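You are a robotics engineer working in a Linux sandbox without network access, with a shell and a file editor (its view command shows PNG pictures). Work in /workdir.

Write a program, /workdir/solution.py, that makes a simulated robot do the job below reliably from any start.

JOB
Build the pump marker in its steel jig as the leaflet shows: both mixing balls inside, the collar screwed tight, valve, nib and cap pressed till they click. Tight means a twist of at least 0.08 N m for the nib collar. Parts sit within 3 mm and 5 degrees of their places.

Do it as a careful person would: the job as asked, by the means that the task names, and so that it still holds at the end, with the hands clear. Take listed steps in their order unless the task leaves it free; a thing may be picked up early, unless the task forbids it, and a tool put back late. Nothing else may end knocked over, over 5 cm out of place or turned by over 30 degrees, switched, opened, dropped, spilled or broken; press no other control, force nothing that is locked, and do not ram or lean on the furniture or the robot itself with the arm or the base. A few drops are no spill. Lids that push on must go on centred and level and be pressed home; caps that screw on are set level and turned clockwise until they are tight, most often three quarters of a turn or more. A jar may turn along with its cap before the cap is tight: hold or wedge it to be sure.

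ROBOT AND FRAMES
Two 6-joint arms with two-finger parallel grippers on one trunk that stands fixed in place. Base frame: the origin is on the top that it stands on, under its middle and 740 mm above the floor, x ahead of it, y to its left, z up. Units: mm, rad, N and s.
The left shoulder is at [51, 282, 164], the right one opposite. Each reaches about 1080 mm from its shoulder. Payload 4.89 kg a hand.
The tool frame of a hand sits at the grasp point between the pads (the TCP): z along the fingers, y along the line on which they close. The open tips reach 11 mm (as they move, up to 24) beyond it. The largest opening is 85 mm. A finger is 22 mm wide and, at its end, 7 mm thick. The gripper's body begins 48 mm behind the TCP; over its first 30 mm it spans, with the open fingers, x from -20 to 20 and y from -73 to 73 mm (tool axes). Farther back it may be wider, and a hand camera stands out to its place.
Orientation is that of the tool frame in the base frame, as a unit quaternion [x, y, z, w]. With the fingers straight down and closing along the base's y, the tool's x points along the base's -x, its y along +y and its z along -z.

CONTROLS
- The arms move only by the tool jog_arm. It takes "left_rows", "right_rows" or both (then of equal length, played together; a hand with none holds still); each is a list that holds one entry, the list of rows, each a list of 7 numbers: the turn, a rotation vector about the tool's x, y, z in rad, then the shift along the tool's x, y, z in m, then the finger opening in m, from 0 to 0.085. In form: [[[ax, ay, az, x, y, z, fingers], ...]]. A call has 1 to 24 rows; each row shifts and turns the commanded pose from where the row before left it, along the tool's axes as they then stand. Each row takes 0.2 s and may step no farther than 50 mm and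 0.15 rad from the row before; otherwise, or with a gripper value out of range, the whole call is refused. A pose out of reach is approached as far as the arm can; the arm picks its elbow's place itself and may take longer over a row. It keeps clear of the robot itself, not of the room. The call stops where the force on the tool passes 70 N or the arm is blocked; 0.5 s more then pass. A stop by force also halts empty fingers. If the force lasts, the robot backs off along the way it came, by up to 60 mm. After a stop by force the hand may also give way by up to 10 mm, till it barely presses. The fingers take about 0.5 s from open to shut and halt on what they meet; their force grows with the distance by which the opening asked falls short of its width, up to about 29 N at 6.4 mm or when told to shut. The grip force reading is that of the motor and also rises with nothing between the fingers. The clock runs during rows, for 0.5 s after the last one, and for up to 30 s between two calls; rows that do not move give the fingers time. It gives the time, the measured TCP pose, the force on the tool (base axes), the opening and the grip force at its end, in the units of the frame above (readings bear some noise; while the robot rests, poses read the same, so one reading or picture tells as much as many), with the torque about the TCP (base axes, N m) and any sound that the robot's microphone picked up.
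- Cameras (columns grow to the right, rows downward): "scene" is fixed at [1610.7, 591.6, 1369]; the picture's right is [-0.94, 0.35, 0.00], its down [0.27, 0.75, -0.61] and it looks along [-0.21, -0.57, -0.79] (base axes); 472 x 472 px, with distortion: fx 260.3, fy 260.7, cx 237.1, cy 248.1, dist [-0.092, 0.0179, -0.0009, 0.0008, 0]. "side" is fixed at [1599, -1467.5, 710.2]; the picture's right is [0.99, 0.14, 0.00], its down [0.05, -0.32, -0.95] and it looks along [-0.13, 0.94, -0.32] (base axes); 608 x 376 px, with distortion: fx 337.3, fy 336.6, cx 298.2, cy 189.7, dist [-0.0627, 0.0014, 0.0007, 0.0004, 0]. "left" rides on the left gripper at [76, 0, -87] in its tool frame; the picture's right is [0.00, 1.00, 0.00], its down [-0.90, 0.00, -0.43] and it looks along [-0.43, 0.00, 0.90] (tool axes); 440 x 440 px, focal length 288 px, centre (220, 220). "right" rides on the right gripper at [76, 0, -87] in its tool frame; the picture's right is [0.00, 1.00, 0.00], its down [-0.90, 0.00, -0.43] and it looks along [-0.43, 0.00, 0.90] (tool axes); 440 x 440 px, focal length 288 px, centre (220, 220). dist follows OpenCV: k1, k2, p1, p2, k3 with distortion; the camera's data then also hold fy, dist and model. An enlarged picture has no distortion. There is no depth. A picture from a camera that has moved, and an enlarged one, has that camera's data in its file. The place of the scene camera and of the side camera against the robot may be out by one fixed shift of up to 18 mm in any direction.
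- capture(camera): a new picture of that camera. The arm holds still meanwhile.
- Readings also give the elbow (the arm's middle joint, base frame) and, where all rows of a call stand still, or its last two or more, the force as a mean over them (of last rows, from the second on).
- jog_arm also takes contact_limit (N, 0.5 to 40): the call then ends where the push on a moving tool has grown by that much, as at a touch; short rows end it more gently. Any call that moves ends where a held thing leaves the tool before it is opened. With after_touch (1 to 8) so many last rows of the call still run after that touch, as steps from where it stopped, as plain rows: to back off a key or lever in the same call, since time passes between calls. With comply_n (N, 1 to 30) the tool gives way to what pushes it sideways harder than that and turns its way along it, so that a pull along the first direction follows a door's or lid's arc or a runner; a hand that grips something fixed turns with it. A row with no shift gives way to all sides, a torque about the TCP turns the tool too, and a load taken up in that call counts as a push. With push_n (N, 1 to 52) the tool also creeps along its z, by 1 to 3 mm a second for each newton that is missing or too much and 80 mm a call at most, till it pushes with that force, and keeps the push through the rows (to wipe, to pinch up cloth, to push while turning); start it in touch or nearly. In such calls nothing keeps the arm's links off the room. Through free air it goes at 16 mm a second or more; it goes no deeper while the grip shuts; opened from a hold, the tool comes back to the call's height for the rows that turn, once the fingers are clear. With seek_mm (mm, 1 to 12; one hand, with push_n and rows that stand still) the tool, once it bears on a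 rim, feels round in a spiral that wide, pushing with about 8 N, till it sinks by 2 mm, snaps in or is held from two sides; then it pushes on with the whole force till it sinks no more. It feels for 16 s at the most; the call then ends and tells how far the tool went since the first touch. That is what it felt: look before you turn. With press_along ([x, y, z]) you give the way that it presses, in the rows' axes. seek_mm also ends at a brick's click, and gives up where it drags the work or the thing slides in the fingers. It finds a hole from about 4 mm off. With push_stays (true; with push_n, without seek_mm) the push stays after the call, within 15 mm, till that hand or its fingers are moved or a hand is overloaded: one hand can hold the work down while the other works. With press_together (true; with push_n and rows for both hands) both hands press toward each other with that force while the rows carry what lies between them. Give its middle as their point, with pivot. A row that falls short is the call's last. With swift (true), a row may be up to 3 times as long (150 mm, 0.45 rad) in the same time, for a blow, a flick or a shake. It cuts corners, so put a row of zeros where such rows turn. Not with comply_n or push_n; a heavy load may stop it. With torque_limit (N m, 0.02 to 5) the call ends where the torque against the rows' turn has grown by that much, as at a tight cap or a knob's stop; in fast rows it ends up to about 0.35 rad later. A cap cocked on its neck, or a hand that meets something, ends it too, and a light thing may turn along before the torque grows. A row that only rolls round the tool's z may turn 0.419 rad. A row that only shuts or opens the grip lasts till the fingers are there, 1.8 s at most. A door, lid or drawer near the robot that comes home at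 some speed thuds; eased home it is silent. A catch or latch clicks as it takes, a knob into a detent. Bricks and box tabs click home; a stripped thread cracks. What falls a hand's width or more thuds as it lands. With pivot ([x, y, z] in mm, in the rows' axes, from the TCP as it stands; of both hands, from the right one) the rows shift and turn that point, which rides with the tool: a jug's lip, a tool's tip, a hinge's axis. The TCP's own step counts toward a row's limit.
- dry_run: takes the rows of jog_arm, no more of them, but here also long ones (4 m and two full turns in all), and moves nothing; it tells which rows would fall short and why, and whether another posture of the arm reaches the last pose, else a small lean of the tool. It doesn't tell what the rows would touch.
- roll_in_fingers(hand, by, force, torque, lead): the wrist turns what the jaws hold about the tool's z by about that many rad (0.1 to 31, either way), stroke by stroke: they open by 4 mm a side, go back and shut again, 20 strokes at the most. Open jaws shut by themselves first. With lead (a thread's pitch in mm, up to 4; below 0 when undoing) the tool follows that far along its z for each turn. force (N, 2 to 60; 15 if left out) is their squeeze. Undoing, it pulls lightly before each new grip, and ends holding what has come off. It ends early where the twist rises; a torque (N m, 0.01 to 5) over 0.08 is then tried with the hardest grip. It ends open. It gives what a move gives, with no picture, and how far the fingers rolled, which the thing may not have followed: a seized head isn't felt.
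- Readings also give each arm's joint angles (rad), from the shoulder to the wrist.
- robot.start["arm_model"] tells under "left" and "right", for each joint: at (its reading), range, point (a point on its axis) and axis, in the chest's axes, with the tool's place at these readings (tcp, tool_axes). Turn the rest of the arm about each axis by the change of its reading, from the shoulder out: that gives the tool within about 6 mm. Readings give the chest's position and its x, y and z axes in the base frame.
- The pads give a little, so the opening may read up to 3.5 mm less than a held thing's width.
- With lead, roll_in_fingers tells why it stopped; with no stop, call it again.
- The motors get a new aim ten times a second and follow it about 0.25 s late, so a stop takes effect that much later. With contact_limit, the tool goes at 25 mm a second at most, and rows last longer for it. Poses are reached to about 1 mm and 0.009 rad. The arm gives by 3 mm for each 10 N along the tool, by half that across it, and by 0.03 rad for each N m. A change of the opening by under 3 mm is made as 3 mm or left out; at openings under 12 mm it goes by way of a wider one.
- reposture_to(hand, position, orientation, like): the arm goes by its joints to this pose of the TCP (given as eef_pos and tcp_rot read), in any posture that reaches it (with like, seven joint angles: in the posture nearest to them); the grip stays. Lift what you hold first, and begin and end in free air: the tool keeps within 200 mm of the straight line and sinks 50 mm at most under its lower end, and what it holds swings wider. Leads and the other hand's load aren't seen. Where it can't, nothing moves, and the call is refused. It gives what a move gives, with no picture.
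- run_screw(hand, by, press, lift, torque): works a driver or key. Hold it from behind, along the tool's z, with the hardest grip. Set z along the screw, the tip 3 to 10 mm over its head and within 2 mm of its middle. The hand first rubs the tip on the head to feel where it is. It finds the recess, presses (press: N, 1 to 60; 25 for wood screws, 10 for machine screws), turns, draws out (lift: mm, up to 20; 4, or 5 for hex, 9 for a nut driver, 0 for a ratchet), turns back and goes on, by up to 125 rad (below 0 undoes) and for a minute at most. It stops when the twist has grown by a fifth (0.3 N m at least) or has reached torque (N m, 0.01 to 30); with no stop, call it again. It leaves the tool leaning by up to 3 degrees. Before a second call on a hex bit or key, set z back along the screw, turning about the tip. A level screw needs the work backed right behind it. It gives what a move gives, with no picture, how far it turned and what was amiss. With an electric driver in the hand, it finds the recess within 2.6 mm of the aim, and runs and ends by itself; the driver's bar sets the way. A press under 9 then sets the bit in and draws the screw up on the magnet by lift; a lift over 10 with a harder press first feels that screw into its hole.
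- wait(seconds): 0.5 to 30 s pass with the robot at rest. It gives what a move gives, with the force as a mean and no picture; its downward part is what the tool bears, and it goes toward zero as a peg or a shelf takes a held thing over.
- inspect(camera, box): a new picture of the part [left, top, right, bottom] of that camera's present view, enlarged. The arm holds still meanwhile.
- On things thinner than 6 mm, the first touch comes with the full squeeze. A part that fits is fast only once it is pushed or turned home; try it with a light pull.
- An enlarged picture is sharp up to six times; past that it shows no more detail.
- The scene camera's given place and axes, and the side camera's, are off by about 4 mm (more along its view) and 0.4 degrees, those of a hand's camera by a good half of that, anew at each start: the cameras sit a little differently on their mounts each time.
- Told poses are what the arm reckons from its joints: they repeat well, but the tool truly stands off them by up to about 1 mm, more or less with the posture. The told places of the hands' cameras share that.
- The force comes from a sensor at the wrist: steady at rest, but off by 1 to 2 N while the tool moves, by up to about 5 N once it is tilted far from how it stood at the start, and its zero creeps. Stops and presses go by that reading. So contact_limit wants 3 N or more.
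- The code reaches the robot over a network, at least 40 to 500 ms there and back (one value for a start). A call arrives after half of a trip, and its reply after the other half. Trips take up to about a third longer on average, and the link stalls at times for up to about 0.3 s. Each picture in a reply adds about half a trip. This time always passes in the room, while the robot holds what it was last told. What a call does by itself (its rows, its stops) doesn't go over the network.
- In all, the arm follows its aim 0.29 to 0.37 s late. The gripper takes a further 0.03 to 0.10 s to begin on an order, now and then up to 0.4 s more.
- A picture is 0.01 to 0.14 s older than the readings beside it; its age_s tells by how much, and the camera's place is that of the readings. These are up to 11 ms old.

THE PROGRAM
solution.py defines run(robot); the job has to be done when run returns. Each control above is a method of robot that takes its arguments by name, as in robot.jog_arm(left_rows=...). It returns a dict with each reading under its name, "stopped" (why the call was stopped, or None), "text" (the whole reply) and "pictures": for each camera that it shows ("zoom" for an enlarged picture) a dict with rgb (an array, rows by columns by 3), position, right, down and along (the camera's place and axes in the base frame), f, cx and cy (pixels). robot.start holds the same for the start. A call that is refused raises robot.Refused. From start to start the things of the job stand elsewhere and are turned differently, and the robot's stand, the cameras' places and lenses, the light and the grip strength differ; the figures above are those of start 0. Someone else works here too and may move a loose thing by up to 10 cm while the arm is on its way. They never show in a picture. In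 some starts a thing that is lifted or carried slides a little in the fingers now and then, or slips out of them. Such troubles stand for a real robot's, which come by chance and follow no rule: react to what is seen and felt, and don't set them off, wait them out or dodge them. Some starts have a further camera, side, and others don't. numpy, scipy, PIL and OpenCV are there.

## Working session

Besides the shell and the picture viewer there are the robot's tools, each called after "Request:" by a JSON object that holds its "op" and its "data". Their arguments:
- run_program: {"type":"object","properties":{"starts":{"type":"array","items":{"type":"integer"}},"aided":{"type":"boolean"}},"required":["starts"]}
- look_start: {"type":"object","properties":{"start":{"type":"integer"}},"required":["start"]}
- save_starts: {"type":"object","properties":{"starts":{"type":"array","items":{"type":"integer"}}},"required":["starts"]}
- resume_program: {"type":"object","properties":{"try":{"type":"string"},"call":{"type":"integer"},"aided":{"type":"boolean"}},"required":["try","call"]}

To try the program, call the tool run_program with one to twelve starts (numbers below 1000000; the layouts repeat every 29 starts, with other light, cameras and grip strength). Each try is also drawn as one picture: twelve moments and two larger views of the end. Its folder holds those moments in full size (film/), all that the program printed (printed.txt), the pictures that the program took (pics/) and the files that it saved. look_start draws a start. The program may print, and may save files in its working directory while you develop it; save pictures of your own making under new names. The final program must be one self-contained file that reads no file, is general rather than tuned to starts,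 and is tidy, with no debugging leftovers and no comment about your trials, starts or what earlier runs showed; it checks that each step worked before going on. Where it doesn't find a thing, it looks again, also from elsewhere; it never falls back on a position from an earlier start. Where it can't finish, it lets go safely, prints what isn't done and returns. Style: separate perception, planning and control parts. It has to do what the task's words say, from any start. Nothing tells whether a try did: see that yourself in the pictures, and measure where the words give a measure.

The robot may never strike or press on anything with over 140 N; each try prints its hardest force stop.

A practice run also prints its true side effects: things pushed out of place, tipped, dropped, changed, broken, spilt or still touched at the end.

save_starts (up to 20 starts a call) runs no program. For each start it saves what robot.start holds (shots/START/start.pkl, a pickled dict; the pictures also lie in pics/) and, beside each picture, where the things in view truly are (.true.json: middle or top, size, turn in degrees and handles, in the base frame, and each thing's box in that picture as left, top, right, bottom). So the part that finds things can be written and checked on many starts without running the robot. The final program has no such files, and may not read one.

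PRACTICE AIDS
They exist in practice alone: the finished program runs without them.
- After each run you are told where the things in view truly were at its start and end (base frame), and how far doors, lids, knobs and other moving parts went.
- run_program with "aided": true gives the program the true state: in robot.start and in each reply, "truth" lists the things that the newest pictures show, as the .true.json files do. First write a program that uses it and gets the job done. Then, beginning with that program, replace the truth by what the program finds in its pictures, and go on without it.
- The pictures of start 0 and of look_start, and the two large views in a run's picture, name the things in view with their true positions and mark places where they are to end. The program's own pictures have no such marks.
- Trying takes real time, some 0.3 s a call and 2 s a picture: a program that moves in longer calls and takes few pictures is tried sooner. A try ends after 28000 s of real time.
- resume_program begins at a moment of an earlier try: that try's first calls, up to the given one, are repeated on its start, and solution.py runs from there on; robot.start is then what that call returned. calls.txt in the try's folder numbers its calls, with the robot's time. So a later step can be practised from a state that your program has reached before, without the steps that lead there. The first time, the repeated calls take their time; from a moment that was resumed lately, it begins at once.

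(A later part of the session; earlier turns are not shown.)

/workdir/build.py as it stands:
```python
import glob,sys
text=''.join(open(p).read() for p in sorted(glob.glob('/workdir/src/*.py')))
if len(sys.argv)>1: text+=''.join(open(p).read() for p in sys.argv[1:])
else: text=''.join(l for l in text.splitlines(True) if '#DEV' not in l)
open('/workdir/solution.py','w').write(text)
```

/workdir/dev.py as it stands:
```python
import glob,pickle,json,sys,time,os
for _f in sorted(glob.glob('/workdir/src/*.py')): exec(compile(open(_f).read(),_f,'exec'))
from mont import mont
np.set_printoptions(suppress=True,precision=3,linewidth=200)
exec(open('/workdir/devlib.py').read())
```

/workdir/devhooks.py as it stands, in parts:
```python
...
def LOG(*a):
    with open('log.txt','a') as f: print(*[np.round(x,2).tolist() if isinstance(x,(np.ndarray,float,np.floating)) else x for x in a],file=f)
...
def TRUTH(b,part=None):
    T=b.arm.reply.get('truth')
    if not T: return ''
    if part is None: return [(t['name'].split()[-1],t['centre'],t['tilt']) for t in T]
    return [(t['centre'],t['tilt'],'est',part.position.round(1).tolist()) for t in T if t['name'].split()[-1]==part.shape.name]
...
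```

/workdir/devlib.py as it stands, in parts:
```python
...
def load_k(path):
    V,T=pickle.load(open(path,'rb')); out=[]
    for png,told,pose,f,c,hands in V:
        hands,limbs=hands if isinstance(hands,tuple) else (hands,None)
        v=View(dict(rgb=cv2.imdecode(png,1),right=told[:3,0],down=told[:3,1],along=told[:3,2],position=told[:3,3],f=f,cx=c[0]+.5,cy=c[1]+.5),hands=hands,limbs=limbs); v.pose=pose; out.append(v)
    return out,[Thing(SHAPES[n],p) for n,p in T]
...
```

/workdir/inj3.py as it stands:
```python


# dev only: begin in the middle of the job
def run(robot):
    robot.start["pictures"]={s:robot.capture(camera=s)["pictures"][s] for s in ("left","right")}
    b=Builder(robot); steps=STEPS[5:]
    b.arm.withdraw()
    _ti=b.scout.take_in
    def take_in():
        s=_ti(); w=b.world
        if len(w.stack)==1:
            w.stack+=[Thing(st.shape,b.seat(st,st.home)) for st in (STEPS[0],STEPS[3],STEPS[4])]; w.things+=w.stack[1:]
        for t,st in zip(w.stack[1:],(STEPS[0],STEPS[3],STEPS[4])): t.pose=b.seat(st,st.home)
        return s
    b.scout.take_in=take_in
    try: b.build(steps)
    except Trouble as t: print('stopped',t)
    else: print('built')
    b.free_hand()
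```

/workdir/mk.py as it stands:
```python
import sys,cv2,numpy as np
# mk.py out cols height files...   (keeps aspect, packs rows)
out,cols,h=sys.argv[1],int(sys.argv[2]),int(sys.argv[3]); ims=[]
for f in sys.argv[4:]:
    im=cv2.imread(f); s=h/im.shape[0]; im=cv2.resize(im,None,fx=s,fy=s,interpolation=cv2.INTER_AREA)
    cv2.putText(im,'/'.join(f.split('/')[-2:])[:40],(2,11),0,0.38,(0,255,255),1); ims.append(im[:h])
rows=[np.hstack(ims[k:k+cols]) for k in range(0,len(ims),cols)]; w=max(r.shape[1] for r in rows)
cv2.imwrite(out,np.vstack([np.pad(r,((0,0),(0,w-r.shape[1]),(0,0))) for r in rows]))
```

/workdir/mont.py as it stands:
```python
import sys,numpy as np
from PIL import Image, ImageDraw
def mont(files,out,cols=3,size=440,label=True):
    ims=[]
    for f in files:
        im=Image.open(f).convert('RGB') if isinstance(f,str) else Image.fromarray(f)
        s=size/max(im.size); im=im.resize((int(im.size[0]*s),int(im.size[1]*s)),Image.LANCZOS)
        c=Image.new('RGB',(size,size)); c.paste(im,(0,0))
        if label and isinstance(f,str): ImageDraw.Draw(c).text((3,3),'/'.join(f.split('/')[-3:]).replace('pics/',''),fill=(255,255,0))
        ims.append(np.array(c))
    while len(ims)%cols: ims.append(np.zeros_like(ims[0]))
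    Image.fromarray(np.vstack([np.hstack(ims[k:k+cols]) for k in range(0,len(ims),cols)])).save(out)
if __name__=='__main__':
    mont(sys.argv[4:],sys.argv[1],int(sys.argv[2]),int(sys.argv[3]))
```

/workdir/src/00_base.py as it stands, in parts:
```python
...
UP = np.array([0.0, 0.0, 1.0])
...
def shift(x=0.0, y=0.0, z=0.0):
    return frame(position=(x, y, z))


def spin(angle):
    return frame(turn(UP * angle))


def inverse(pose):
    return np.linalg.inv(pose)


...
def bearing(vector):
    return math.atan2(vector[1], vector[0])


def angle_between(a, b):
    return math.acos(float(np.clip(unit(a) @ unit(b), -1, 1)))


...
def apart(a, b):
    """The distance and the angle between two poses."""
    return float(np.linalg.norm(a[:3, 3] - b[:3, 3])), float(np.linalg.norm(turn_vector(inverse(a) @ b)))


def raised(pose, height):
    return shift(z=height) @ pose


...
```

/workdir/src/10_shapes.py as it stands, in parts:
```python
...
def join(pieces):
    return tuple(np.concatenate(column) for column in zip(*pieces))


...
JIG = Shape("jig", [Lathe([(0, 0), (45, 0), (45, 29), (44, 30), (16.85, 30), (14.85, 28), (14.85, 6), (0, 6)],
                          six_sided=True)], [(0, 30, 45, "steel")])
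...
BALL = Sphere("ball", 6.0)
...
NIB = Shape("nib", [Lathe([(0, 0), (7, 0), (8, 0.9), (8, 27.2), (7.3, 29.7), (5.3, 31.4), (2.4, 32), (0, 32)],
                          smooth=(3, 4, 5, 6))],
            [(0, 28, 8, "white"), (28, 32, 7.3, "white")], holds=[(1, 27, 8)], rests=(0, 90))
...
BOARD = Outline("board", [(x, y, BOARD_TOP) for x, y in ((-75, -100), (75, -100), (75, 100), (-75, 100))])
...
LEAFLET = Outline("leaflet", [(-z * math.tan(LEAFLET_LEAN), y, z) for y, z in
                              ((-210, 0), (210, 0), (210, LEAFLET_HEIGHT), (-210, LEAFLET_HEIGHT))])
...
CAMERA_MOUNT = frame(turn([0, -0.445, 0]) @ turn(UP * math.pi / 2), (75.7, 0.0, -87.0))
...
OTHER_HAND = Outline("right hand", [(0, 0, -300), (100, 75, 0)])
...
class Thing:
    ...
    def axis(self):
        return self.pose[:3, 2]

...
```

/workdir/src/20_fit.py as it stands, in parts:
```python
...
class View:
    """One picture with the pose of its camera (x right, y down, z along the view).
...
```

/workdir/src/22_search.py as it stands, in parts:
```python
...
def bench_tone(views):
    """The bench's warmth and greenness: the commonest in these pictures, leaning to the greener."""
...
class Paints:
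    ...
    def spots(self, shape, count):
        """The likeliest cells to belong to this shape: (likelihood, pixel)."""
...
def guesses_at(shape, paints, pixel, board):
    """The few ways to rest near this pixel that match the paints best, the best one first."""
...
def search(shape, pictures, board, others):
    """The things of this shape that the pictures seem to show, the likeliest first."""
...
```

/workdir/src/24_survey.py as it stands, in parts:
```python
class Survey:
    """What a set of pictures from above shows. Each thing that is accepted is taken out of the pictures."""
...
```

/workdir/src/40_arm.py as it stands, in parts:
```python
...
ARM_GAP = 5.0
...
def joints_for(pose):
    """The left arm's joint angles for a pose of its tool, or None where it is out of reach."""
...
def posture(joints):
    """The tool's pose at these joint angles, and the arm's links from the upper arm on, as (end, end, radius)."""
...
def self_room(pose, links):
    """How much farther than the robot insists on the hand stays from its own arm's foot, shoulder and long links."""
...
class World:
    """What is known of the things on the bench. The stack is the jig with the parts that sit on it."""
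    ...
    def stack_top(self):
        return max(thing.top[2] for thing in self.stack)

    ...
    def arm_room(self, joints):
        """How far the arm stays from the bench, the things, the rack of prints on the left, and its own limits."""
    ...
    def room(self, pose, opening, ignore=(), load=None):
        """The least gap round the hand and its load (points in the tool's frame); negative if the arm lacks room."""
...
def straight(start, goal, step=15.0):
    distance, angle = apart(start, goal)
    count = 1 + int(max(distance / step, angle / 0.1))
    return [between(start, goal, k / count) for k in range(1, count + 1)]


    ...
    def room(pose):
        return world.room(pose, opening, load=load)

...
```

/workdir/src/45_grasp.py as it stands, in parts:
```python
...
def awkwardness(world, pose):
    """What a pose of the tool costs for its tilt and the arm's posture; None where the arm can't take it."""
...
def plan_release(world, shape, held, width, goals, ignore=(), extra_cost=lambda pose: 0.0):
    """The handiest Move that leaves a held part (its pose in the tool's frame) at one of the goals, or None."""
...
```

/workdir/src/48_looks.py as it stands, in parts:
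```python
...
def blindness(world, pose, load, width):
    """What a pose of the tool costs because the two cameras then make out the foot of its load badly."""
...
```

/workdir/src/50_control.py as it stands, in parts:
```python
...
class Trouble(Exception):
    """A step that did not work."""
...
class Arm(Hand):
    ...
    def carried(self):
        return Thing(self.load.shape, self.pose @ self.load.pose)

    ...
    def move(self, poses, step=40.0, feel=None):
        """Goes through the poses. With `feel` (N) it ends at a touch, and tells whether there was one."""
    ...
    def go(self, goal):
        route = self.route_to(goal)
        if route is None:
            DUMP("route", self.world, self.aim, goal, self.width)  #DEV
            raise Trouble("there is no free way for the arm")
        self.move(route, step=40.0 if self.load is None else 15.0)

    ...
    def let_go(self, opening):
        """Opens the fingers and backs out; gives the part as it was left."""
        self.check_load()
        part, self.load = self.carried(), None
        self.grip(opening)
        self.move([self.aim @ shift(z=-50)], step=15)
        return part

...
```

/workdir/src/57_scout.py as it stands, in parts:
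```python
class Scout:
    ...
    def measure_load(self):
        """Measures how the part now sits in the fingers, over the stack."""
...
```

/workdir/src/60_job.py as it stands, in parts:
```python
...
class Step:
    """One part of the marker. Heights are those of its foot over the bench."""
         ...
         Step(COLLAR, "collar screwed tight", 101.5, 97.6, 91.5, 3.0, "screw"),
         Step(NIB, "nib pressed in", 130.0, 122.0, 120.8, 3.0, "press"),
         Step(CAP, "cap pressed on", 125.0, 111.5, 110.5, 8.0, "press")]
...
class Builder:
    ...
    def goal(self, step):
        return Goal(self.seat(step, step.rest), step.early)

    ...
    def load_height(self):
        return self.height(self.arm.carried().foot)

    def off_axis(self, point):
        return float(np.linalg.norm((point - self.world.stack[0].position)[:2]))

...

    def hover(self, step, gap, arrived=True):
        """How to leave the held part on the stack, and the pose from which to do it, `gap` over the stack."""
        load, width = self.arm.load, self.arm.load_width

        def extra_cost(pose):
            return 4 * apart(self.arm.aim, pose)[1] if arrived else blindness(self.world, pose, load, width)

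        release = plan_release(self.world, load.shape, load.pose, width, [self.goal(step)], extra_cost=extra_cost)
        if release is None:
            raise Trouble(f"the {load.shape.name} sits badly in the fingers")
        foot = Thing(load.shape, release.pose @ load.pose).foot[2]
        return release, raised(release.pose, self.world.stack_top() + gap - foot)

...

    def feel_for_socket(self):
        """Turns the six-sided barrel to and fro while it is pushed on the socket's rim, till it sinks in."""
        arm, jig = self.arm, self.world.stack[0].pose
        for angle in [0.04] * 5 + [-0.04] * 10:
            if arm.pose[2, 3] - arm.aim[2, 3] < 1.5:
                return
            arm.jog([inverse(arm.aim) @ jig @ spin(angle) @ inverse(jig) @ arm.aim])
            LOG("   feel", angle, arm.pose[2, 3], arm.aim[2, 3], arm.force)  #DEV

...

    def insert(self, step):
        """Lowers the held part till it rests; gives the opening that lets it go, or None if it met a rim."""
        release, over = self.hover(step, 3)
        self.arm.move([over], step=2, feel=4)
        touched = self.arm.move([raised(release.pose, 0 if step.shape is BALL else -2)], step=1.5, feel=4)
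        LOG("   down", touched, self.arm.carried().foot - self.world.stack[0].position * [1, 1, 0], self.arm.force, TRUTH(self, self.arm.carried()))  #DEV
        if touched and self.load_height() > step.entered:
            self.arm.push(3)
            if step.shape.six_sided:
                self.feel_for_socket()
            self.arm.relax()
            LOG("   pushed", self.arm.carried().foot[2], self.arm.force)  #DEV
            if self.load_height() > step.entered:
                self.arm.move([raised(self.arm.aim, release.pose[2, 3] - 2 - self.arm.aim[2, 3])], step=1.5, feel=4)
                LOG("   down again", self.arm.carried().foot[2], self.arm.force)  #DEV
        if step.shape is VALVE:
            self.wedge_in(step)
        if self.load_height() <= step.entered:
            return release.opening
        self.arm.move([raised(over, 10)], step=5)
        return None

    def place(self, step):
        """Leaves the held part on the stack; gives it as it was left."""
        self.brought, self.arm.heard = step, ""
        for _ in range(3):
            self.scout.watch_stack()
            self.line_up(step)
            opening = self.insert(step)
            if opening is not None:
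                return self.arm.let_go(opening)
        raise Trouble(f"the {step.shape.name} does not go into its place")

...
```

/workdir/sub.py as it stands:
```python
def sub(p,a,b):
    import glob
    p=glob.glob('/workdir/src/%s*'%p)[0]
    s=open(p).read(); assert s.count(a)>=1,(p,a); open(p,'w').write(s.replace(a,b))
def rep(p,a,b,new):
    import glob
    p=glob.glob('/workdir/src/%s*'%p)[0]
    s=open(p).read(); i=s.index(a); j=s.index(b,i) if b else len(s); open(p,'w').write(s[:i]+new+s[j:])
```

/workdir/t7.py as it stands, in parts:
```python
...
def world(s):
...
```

View /workdir/v/a.jpg

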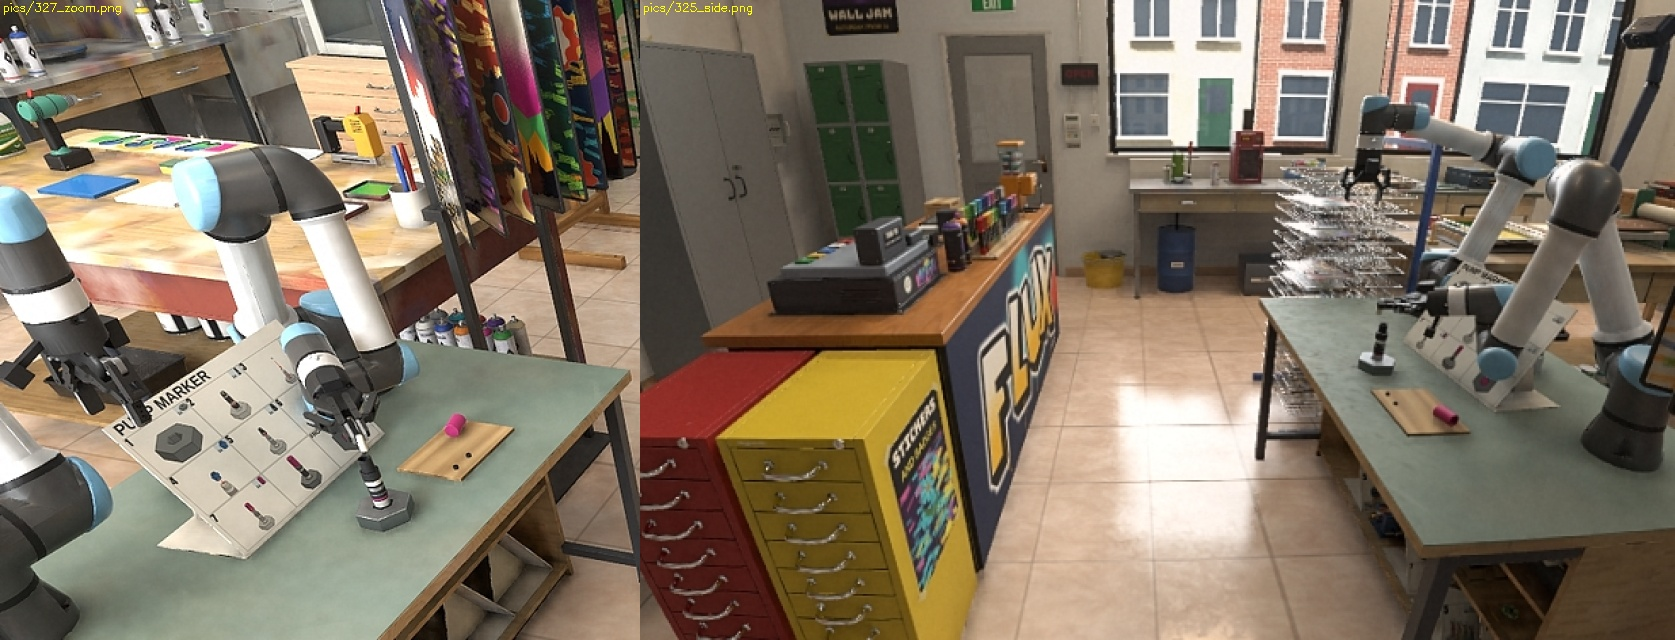

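```bash
cd /workdir && cat > t29.py <<'E'
exec(open('dev.py').read())
for k in (45,55,56,57,58,59):
    V,T=load_k('runs/068_start314/k%03d.pkl'%k)
    pose=V[0].hands[0][0]; j=joints_for(pose)
    W=World(); W.stack=T[1:]; W.things=T[1:]+[Thing(LEAFLET,shift(292,38)@spin(math.radians(-2))),Thing(BOARD,shift(442,235)),Thing(OTHER_HAND,V[0].hands[1][0])]
    held=inverse(pose)@T[0].pose
    print(k,pose[:3,3],pose[:3,2],pose[:3,0],j,round(W.arm_room(j)),held[:3,3],held[:3,2])
    if k==45:
        g=W.stack[0].pose@shift(z=122+1)
        for a in np.arange(24)*math.pi/12-bearing(inverse(held)[:3,1]):
            p=g@spin(a)@inverse(held); jj=joints_for(p)
            print('   ',round(math.degrees(bearing(p[:3,2]))),jj,None if jj is None else (round(W.arm_room(jj)),round(self_room(*posture(jj))),round(W.room(p,16),1)),awkwardness(W,p),round(apart(p,pose)[1],2))
E
python3 t29.py;  python3 mk.py v/a.jpg 2 330 runs/068_start314/k0{55,56,57,58,59,60}_*.jpg
```

```text
45 [449.467  17.757 210.66 ] [-0.291 -0.921 -0.258] [ 0.076  0.247 -0.966] [ 0.096  0.213  2.032  1.584  0.333 -2.257] 10 [16.697 -0.553 18.443] [-0.972  0.003 -0.236]
    -62 [ 0.223  0.606  2.462  4.279  0.737 -0.275] (-4, 139, -9.1) None 0.79
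    -47 [ 0.397  0.616  2.478  4.403  1.153 -0.111] (-40, 111, -45.4) None 1.05
    -32 [0.612 0.622 2.43  4.385 1.615 0.008] (-46, 76, -50.7) None 1.31
    -17 [0.803 0.638 2.325 4.263 2.054 0.125] (-47, 45, -52.3) None 1.57
    -2 [0.935 0.664 2.191 4.056 2.429 0.282] (-44, 15, -48.5) None 1.83
    13 [1.008 0.673 2.071 3.69  2.726 0.58 ] (-47, -13, -51.9) None 2.09
    28 [1.033 0.572 1.989 2.79  2.896 1.333] (-44, -23, -49.5) None 2.36
    43 [1.026 0.554 1.696 1.572 2.833 2.27 ] (-7, -7, -12.4) None 2.62
    58 [0.994 0.69  1.386 1.035 2.655 2.66 ] (5, 5, 5.7) 3.343787704531022 2.88
    73 [0.946 0.823 1.125 0.763 2.463 2.832] (15, 15, 5.7) 3.0974177030814123 3.14
    88 [0.886 0.945 0.889 0.578 2.273 2.931] (12, 29, 5.7) 2.824320729392385 2.88
    103 [0.818 1.052 0.68  0.436 2.088 3.   ] (-9, 38, -13.7) None 2.62
    118 [0.744 1.135 0.515 0.332 1.907 3.054] (-35, 47, -40.0) None 2.36
    133 None None None 2.09
    148 None None None 1.83
    163 None None None 1.57
    178 [ 0.422  0.96   0.855  0.501  1.203 -3.051] (-35, 105, -40.0) None 1.31
    -167 [ 0.343  0.845  1.075  0.629  1.027 -2.997] (-24, 121, -28.8) None 1.05
    -152 [ 0.267  0.721  1.305  0.776  0.848 -2.928] (-14, 135, -19.2) None 0.79
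    -137 [ 0.199  0.59   1.542  0.954  0.667 -2.83 ] (-5, 146, -9.8) None 0.52
    -122 [ 0.142  0.451  1.793  1.207  0.483 -2.662] (9, 155, 5.7) 3.3481954218779704 0.26
    -107 [ 0.103  0.317  2.08   1.708  0.311 -2.287] (3, 162, -2.0) None 0.02
    -92 [ 0.091  0.384  2.36   2.941  0.243 -1.372] (-17, 162, -22.4) None 0.26
    -77 [ 0.124  0.569  2.414  3.928  0.415 -0.587] (-9, 161, -13.5) None 0.52
55 [449.733  18.765 211.251] [-0.288 -0.921 -0.262] [ 0.075  0.251 -0.965] [ 0.095  0.209  2.034  1.592  0.336 -2.247] 10 [15.719 -0.449 20.483] [-0.969  0.001 -0.248]
56 [447.793  14.738 178.928] [-0.289 -0.923 -0.255] [ 0.078  0.243 -0.967] [ 0.102  0.268  2.072  1.693  0.325 -2.246] 7 [13.425 -0.194 22.83 ] [-0.925 -0.007 -0.379]
57 [446.873  14.06  179.768] [-0.278 -0.884 -0.377] [ 0.11   0.36  -0.926] [ 0.125  0.227  2.092  1.903  0.424 -2.018] 37 [16.045 -0.367 21.862] [-0.935 -0.003 -0.355]
58 [447.361  13.122 181.781] [-0.279 -0.891 -0.358] [ 0.107  0.341 -0.934] [ 0.123  0.23   2.089  1.88   0.406 -2.043] 31 [19.437 -1.004 20.936] [-0.962  0.007 -0.272]
59 [447.377  12.482 182.698] [-0.287 -0.918 -0.274] [ 0.082  0.261 -0.962] [ 0.11   0.256  2.075  1.736  0.337 -2.193] 11 [19.422 -0.973 20.668] [-0.959  0.009 -0.282]
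```

View /workdir/v/a.jpg

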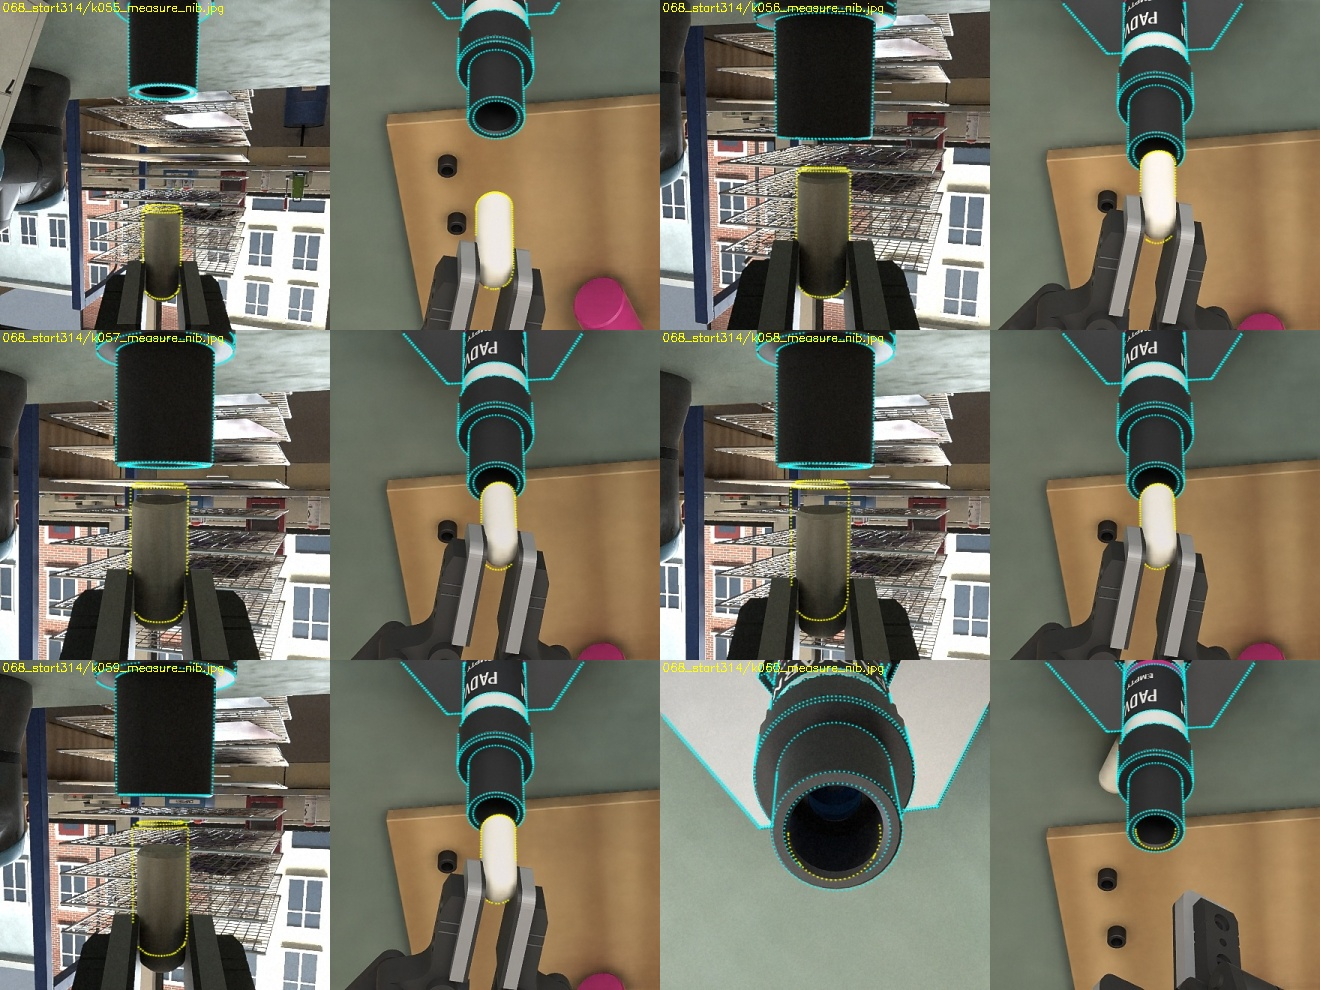

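```bash
cd /workdir && cat > t30.py <<'E'
import glob,re,sys
for d in sorted(glob.glob('runs/0[56][0-9]_start*')):
    try: L=open(d+'/log.txt').read().split('\n')
    except: continue
    if int(d[5:8])<54: continue
    step='';seq=[];take=''
    for l in L:
        if l.startswith('STEP'): step=l.split()[1]
        if l.startswith('  take'): take=re.findall(r'\[[^\]]*\]',l)[1:3]
        if l.startswith('   line'): seq.append(re.sub(r' \[\(.*','',l[8:]))
        if l.startswith('   down ') and 'again' not in l or l.startswith('TROUBLE'):
            if len(seq)>3: print(d[5:],step,take,' | '.join(seq),'=>',l[:45])
            seq=[]
E
python3 t30.py | cut -c1-420; ls -d runs/05[4-9]_start* runs/06*_start* | wc -l;  grep -h -A4 "STEP nib" /dev/null; for d in runs/0{5[4-9],6[0-9]}_start*; do [ -f $d/log.txt ] && awk '/STEP nib/,/STEP cap/' $d/log.txt | grep "pushed\|down again" | sed "s|^|$d|" | cut -c1-90; done
```

```text
061_start150 first ['[0.0, 0.0, -1.0]', '[-0.97, 0.26, -0.0]'] [0.04, -0.41] 143.62 [-0.03, 0.19] | [0.61, 0.74] 110.08 [-0.16, -0.29] | [0.59, 0.71] 110.3 [-0.12, -0.1] | [-0.3, 0.15] 110.32 [-0.08, -0.02] =>    down False [0.39, 0.59, 104.01] [-0.3, 0.5
061_start150 nib ['[-0.87, 0.0, -0.5]', '[-0.5, 0.0, 0.87]'] [-1.46, 0.53] 176.4 [-0.0, -0.1] | [-1.02, 0.07] 142.45 [-0.15, 0.24] | [-1.04, 0.16] 142.55 [0.08, -0.14] | [0.07, 0.07] 142.17 [0.17, -0.28] =>    down False [0.43, -0.46, 121.52] [0.2, 0.2
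061_start176 valve ['[-0.48, 0.0, -0.88]', '[0.88, -0.01, -0.48]'] [-1.15, -0.51] 144.09 [0.5, -0.86] | [-0.78, -0.7] 111.45 [0.22, 0.02] | [-0.75, -0.66] 111.35 [0.22, 0.01] | [-0.51, -0.56] 111.32 [-0.25, -0.2] =>    down True [0.08, 0.15, 102.17] [-1.2, -0.9
061_start177 valve ['[-0.0, 0.0, -1.0]', '[-0.97, 0.26, 0.0]'] [-0.22, -1.3] 146.09 [-0.12, 0.1] | [0.66, -0.93] 111.69 [-0.02, 0.39] | [0.66, -0.96] 111.74 [0.0, 0.47] | [0.44, 0.28] 111.73 [-0.25, -0.16] =>    down True [-0.28, -0.08, 102.13] [0.5, 0.4
061_start181 cap ['[-0.07, 0.49, -0.87]', '[0.13, -0.86, -0.5]'] [-0.27, -0.36] 192.08 [-0.13, -0.02] | [-0.95, -0.03] 158.77 [-0.18, -0.06] | [-0.94, -0.02] 158.84 [-0.19, -0.06] | [0.01, -0.32] 158.77 [-0.25, -0.07] =>    down True [0.12, -0.01, 112.31] [0.9, 1.7,
068_start314 nib ['[-0.21, 0.0, -0.98]', '[-0.98, 0.0, 0.21]'] [2.02, 4.26] 174.71 [-0.08, -0.83]  | [-0.99, -3.75] 144.27 [2.13, 7.18]  | [-0.18, 2.04] 140.68 [-0.26, -1.34]  | [1.11, 3.64] 140.21 [-1.53, -4.94]  | [0.27, 0.42] 142.36 [0.12, 0.47]  =>    down True [0.3, -0.5, 130.04] [1.9, -3.1, 
068_start315 first ['[-0.07, 0.25, -0.97]', '[-0.25, 0.93, 0.26]'] [0.89, -0.85] 144.93 [-0.05, 0.02]  | [1.17, 0.05] 111.44 [-0.03, -0.03]  | [1.15, 0.01] 111.6 [-0.02, 0.04]  | [0.09, 0.09] 110.35 [-0.01, 0.1]  =>    down False [0.27, -0.02, 104.1] [-0.7, 0.0
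068_start317 cap ['[0.25, 0.03, -0.97]', '[-0.96, -0.11, -0.25]'] [-0.89, -0.33] 194.23 [-0.84, -0.39]  | [-0.77, -0.77] 159.11 [0.33, -0.06]  | [-0.83, -0.86] 159.13 [0.34, -0.04]  | [-0.57, -0.86] 159.22 [-0.17, 0.07]  | [-0.58, -0.84] 159.24 [-0.17, 0.06]  | [-0.58, 0.18] 159.02 [0.29, -0.07]  =>    down True [-1.29, -0.35, 112.45] [-2.3, -0
068_start321 barrel ['[-0.11, -0.01, -0.99]', '[-0.99, -0.12, 0.11]'] [-0.62, 0.62] 70.25 [-0.21, 0.01]  | [1.05, -0.01] 36.78 [-0.17, 0.01]  | [0.95, 0.12] 36.78 [-0.17, 0.0]  | [0.75, -0.89] 35.8 [-0.17, 0.01]  | [-0.41, -0.28] 36.45 [0.33, 0.43]  =>    down True [-0.28, 0.29, 26.12] [0.1, 2.5, 
59
runs/068_start314   pushed 129.75 [2.1, -3.9, 0.2]
```

```bash
cd /workdir && for d in runs/0{5[4-9],6[0-9]}_start*; do [ -f $d/log.txt ] && grep "top nib" $d/log.txt | awk '{print $5}' ; done | tr -d ']' | sort -n | tr '\n' ' '; echo; for d in runs/0{5[4-9],6[0-9]}_start*; do [ -f $d/log.txt ] && awk '/STEP nib/,/STEP cap/' $d/log.txt | grep "   down " | awk '{print $5}' ; done | tr -d ']' | sort -n | tr '\n' ' '
python3 - <<'E'
from sub import *
sub('60','Step(NIB, "nib pressed in", 130.0,','Step(NIB, "nib pressed in", 126.5,')
rep('60','    def hover(self','    def feel_for_socket','''    def choose_release(self, step, extra_cost):
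        """How to leave the held part on the stack."""
        load = self.arm.load
        release = plan_release(self.world, load.shape, load.pose, self.arm.load_width, [self.goal(step)], (), extra_cost)
        if release is None:
            raise Trouble(f"the {load.shape.name} sits badly in the fingers")
        return release

    def hover(self, release, gap):
        """The pose over a release at which the held part's foot is `gap` over the stack."""
        foot = Thing(self.arm.load.shape, release.pose @ self.arm.load.pose).foot[2]
        return raised(release.pose, self.world.stack_top() + gap - foot)

    def line_up(self, step):
        """Brings the held part right over the stack, first from high enough for a part that has slid down.

        Gives the release that lies straight below.
        """
        arm, close = self.arm, False
        release = self.choose_release(step, lambda pose: blindness(self.world, pose, arm.load, arm.load_width))
        arm.go(self.hover(release, 40))
        for _ in range(7):
            self.scout.measure_load()
            part = arm.carried()
            LOG("   line", (part.foot - self.world.stack[0].position)[:2], part.foot[2], np.degrees(part.axis[:2]), TRUTH(self, part))  #DEV
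            release = self.choose_release(step, lambda pose: 4 * apart(arm.aim, pose)[1])
            upright = step.shape is BALL or angle_between(part.axis, UP) < 0.025
            if close and upright and self.off_axis(part.foot) < 0.9 and apart(arm.aim, release.pose)[1] < 0.1:
                break
            if part.foot[2] < self.world.stack_top() + 2:
                arm.move([raised(arm.aim, self.world.stack_top() + 6 - part.foot[2])], step=10)
            close = min(map(arm.room, straight(arm.aim, self.hover(release, 6)))) > -ARM_GAP
            if not close:
                LOG("   far turn", apart(arm.aim, release.pose)[1])  #DEV
                arm.go(self.hover(release, 40))
            elif arm.move([self.hover(release, 6)], step=10, feel=6):
                close = False
                arm.move([raised(arm.aim, 25)], step=10)
        if not close:
            raise Trouble(f"the {step.shape.name} can't be lined up with the stack")
        return release

''')
sub('60','''    def insert(self, step):
        """Lowers the held part till it rests; gives the opening that lets it go, or None if it met a rim."""
        release, over = self.hover(step, 3)
''','''    def insert(self, step, release):
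        """Lowers the held part till it rests; tells whether it went in. If it met a rim, it is lifted again."""
        over = self.hover(release, 3)
''')
sub('60','''        if self.load_height() <= step.entered:
            return release.opening
        self.arm.move([raised(over, 10)], step=5)
        return None
''','''        entered = self.load_height() <= step.entered
        if not entered:
            self.arm.move([raised(over, 10)], step=5)
        return entered
''')
sub('60','''            self.line_up(step)
            opening = self.insert(step)
            if opening is not None:
                return self.arm.let_go(opening)
''','''            release = self.line_up(step)
            if self.insert(step, release):
                return self.arm.let_go(release.opening)
''')
E
sed -n '/def wedge_in/,/def stand_over/p' src/60_job.py
```

```text
121.57 121.7 121.7 121.72 121.9 121.92 121.96 121.97 122.07 122.08 122.09 122.1 122.12 122.16 122.17 122.27 122.27 122.29 122.29 122.33 122.35 122.37 122.37 122.38 122.47 122.53 122.65 122.74 122.77 122.93 
120.76 121.23 121.45 121.46 121.46 121.47 121.5 121.52 121.56 121.6 121.61 121.64 121.66 121.67 121.68 121.68 121.76 121.76 121.79 122.0 122.04 122.06 122.09 122.11 122.18 122.26 122.36 122.39 122.41 122.49 130.04     def wedge_in(self, step):
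        """Pushes the held valve into the barrel's narrow mouth till it sticks there by itself."""
        zero = self.arm.force[2]
        for _ in range(8):
            if self.load_height() < step.rest + 0.5 or self.arm.force[2] - zero > WEDGING_PUSH:
                break
            self.arm.push(1.5)
            LOG("   wedge", self.load_height(), self.arm.force - [0, 0, zero], TRUTH(self, self.arm.carried()))  #DEV
        self.arm.relax()

    def insert(self, step, release):
        """Lowers the held part till it rests; tells whether it went in. If it met a rim, it is lifted again."""
        over = self.hover(release, 3)
        self.arm.move([over], step=2, feel=4)
        touched = self.arm.move([raised(release.pose, 0 if step.shape is BALL else -2)], step=1.5, feel=4)
        LOG("   down", touched, self.arm.carried().foot - self.world.stack[0].position * [1, 1, 0], self.arm.force, TRUTH(self, self.arm.carried()))  #DEV
        if touched and self.load_height() > step.entered:
            self.arm.push(3)
            if step.shape.six_sided:
                self.feel_for_socket()
            self.arm.relax()
            LOG("   pushed", self.arm.carried().foot[2], self.arm.force)  #DEV
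            if self.load_height() > step.entered:
                self.arm.move([raised(self.arm.aim, release.pose[2, 3] - 2 - self.arm.aim[2, 3])], step=1.5, feel=4)
                LOG("   down again", self.arm.carried().foot[2], self.arm.force)  #DEV
        if step.shape is VALVE:
            self.wedge_in(step)
        entered = self.load_height() <= step.entered
        if not entered:
            self.arm.move([raised(over, 10)], step=5)
        return entered

    def place(self, step):
        """Leaves the held part on the stack; gives it as it was left."""
        self.brought, self.arm.heard = step, ""
        for _ in range(3):
            self.scout.watch_stack()
            release = self.line_up(step)
            if self.insert(step, release):
                return self.arm.let_go(release.opening)
        raise Trouble(f"the {step.shape.name} does not go into its place")

    def stand_over(self, height, opening):
```

```bash
cd /workdir && python3 build.py && python3 lint.py 1 && python3 build.py devhooks.py inj3.py
```

```text
once: []
unused in grasps_lengthwise {'goals'}
unused in grasps_askew {'goals'}
unused in edges {'eye'}
undefined set()
2450 lines; long: 1
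2224 121         release = plan_release(self.world, load.shape, load.pose, self.arm.load_width, [self.goal(step)], (), extra_cost)
```

Request:
{"op": "resume_program", "data": {"try": "068_start314", "call": 255, "aided": true}}

```text
start 314: the program ran to its end; ended at 813 s after 124 calls; force stops 0; side effects: none; picture: runs/070_start314/film.png
truly, at the start (base frame, mm): steel marker jig middle [443.0, 1.0, 15.0], turned -152.0 degrees; marker barrel middle [371.0, 171.0, 58.0], turned 1.0 degrees; mixing ball middle [351.0, 274.0, 6.0], turned -138.0 degrees; mixing ball middle [526.0, 318.0, 6.0], turned 172.0 degrees; pump valve middle [428.0, 348.0, 11.0], turned 4.0 degrees; nib collar middle [491.0, 196.0, 23.0], turned 88.0 degrees; felt nib middle [527.0, 265.0, 8.0], turned -91.0 degrees; pump marker cap middle [404.0, 289.0, 24.0], turned 16.0 degrees; marker parts board middle [440.0, 235.0, 8.0], turned 90.0 degrees; pump marker leaflet middle [194.0, 41.0, 133.0], turned 88.0 degrees
truly, at the end (base frame, mm): steel marker jig middle [443.0, 1.0, 15.0], turned -152.0 degrees; marker barrel middle [443.0, 1.0, 56.0], turned -35.0 degrees; pump valve middle [443.0, 1.0, 104.0], turned -61.0 degrees; nib collar middle [443.0, 1.0, 114.0], turned 174.0 degrees; felt nib middle [411.0, 206.0, 16.0], turned 90.0 degrees; pump marker cap middle [404.0, 289.0, 24.0], turned 16.0 degrees
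stopped the jig is not to be seen
```

```bash
cd /workdir && cut -c1-260 runs/070_start314/log.txt | head -30; cat inj3.py
```

```text
 survey 9 [('board', [440.0, 238.0, 0.0], 0.75), ('leaflet', [286.0, 35.0, 0.0], 0.92), ('cap', [403.0, 293.0, 24.0], 0.68), ('nib', [411.0, 209.0, 18.0], 0.59)]
 survey 15 [('board', [441.0, 238.0, 0.0], 0.77), ('leaflet', [288.0, 42.0, 0.0], 0.94), ('cap', [402.0, 291.0, 34.0], 0.4)]
 survey 23 [('board', [442.0, 238.0, 0.0], 0.79), ('leaflet', [287.0, 34.0, 0.0], 0.94), ('cap', [404.0, 285.0, 31.0], 0.26)]
TROUBLE the jig is not to be seen [('jig', [443.0, 1.0, 15.0], 0), ('barrel', [443.0, 1.0, 56.0], 0), ('valve', [443.0, 1.0, 104.0], 0), ('collar', [443.0, 1.0, 114.0], 0), ('nib', [411.0, 206.0, 16.0], 90), ('cap', [404.0, 289.0, 24.0], 90)]
 survey 9 [('board', [442.0, 237.0, 0.0], 0.76), ('leaflet', [289.0, 35.0, 0.0], 0.9), ('cap', [403.0, 293.0, 24.0], 0.64), ('nib', [411.0, 209.0, 18.0], 0.58)]
 survey 15 [('board', [440.0, 238.0, 0.0], 0.77), ('leaflet', [287.0, 42.0, 0.0], 0.91), ('cap', [402.0, 292.0, 12.0], 0.37), ('nib', [411.0, 209.0, 17.0], 0.4)]
 survey 23 [('board', [440.0, 238.0, 0.0], 0.79), ('leaflet', [287.0, 42.0, 0.0], 0.92), ('cap', [404.0, 285.0, 30.0], 0.28), ('nib', [411.0, 209.0, 17.0], 0.4)]
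TROUBLE the jig is not to be seen [('jig', [443.0, 1.0, 15.0], 0), ('barrel', [443.0, 1.0, 56.0], 0), ('valve', [443.0, 1.0, 104.0], 0), ('collar', [443.0, 1.0, 114.0], 0), ('nib', [411.0, 206.0, 16.0], 90), ('cap', [404.0, 289.0, 24.0], 90)]
 survey 9 [('board', [440.0, 238.0, 0.0], 0.76), ('leaflet', [289.0, 44.0, 0.0], 0.92), ('cap', [402.0, 294.0, 24.0], 0.64), ('nib', [411.0, 209.0, 20.0], 0.56)]
 survey 15 [('board', [439.0, 238.0, 0.0], 0.77), ('leaflet', [287.0, 42.0, 0.0], 0.93), ('cap', [401.0, 292.0, 12.0], 0.36), ('nib', [411.0, 209.0, 17.0], 0.38)]
 survey 23 [('board', [439.0, 238.0, 0.0], 0.79), ('leaflet', [288.0, 34.0, 0.0], 0.94), ('cap', [404.0, 286.0, 29.0], 0.29), ('nib', [411.0, 209.0, 17.0], 0.38)]
TROUBLE the jig is not to be seen [('jig', [443.0, 1.0, 15.0], 0), ('barrel', [443.0, 1.0, 56.0], 0), ('valve', [443.0, 1.0, 104.0], 0), ('collar', [443.0, 1.0, 114.0], 0), ('nib', [411.0, 206.0, 16.0], 90), ('cap', [404.0, 289.0, 24.0], 90)]


# dev only: begin in the middle of the job
def run(robot):
    robot.start["pictures"]={s:robot.capture(camera=s)["pictures"][s] for s in ("left","right")}
    b=Builder(robot); steps=STEPS[5:]
    b.arm.withdraw()
    _ti=b.scout.take_in
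    def take_in():
        s=_ti(); w=b.world
        if len(w.stack)==1:
            w.stack+=[Thing(st.shape,b.seat(st,st.home)) for st in (STEPS[0],STEPS[3],STEPS[4])]; w.things+=w.stack[1:]
        for t,st in zip(w.stack[1:],(STEPS[0],STEPS[3],STEPS[4])): t.pose=b.seat(st,st.home)
        return s
    b.scout.take_in=take_in
    try: b.build(steps)
    except Trouble as t: print('stopped',t)
    else: print('built')
    b.free_hand()
```

```bash
cd /workdir && ls runs/070_start314/pics | grep png | sed -n 1,400p | tail -75 | head -16 | tr '\n' ' '; cat > t31.py <<'E'
exec(open('dev.py').read())
from PIL import Image
fs=sorted(f for f in glob.glob('runs/070_start314/pics/*.json') if 'true' not in f)
fs=fs[-69:][:9]; print([os.path.basename(f) for f in fs])
V=[]
for f in fs:
    j=json.load(open(f)); j['rgb']=np.array(Image.open(f[:-4]+'png')); v=View(j); v.hands=[(v.told@inverse(CAMERA_MOUNT),85)]; V.append(v)
S=Survey(V,bench_tone(V))
for p in S.pictures:
    for l,px in p.spots(JIG,4):
        g=guesses_at(JIG,p,px,S.board); print(round(l,2),g[0].position,round(g[0].score,2))
print([(t.position,t.score) for t in search(JIG,S.pictures,S.board,[])])
cv2.imwrite('v/a.jpg',np.vstack([np.hstack([v.rgb for v in V[4:8]]),np.hstack([cv2.resize((np.dstack([p.maps['steel'],p.maps['ground'],p.on_bench*0.4])*255).clip(0,255).astype(np.uint8),(440,440)) for p in S.pictures[4:8]])])[...,::-1])
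E
python3 t31.py
```

```text
300_left.png 301_right.png 307_zoom.png 308_zoom.png 311_zoom.png 312_zoom.png 314_zoom.png 315_zoom.png 317_zoom.png 318_zoom.png 321_left.png 323_zoom.png 324_zoom.png 326_zoom.png 327_zoom.png 331_zoom.png ['307_zoom.json', '308_zoom.json', '311_zoom.json', '312_zoom.json', '314_zoom.json', '315_zoom.json', '317_zoom.json', '318_zoom.json', '321_left.json']
0.66 [445.951  -9.305  15.   ] 0.87
0.12 [435.721 185.008  23.   ] 0.35
0.14 [311.805 270.726  15.   ] 0.24
0.41 [498.77   14.712  15.   ] 0.42
0.12 [485.69  -59.863  15.   ] 0.25
0.39 [486.59   17.136  15.   ] 0.44
0.66 [445.394 -38.369  15.   ] 0.45
0.7 [443.651   5.863  15.   ] 0.86
0.14 [441.581 175.934  23.   ] 0.35
[(array([446.331, -10.695,  15.897]), 0.1282204700108934)]
```

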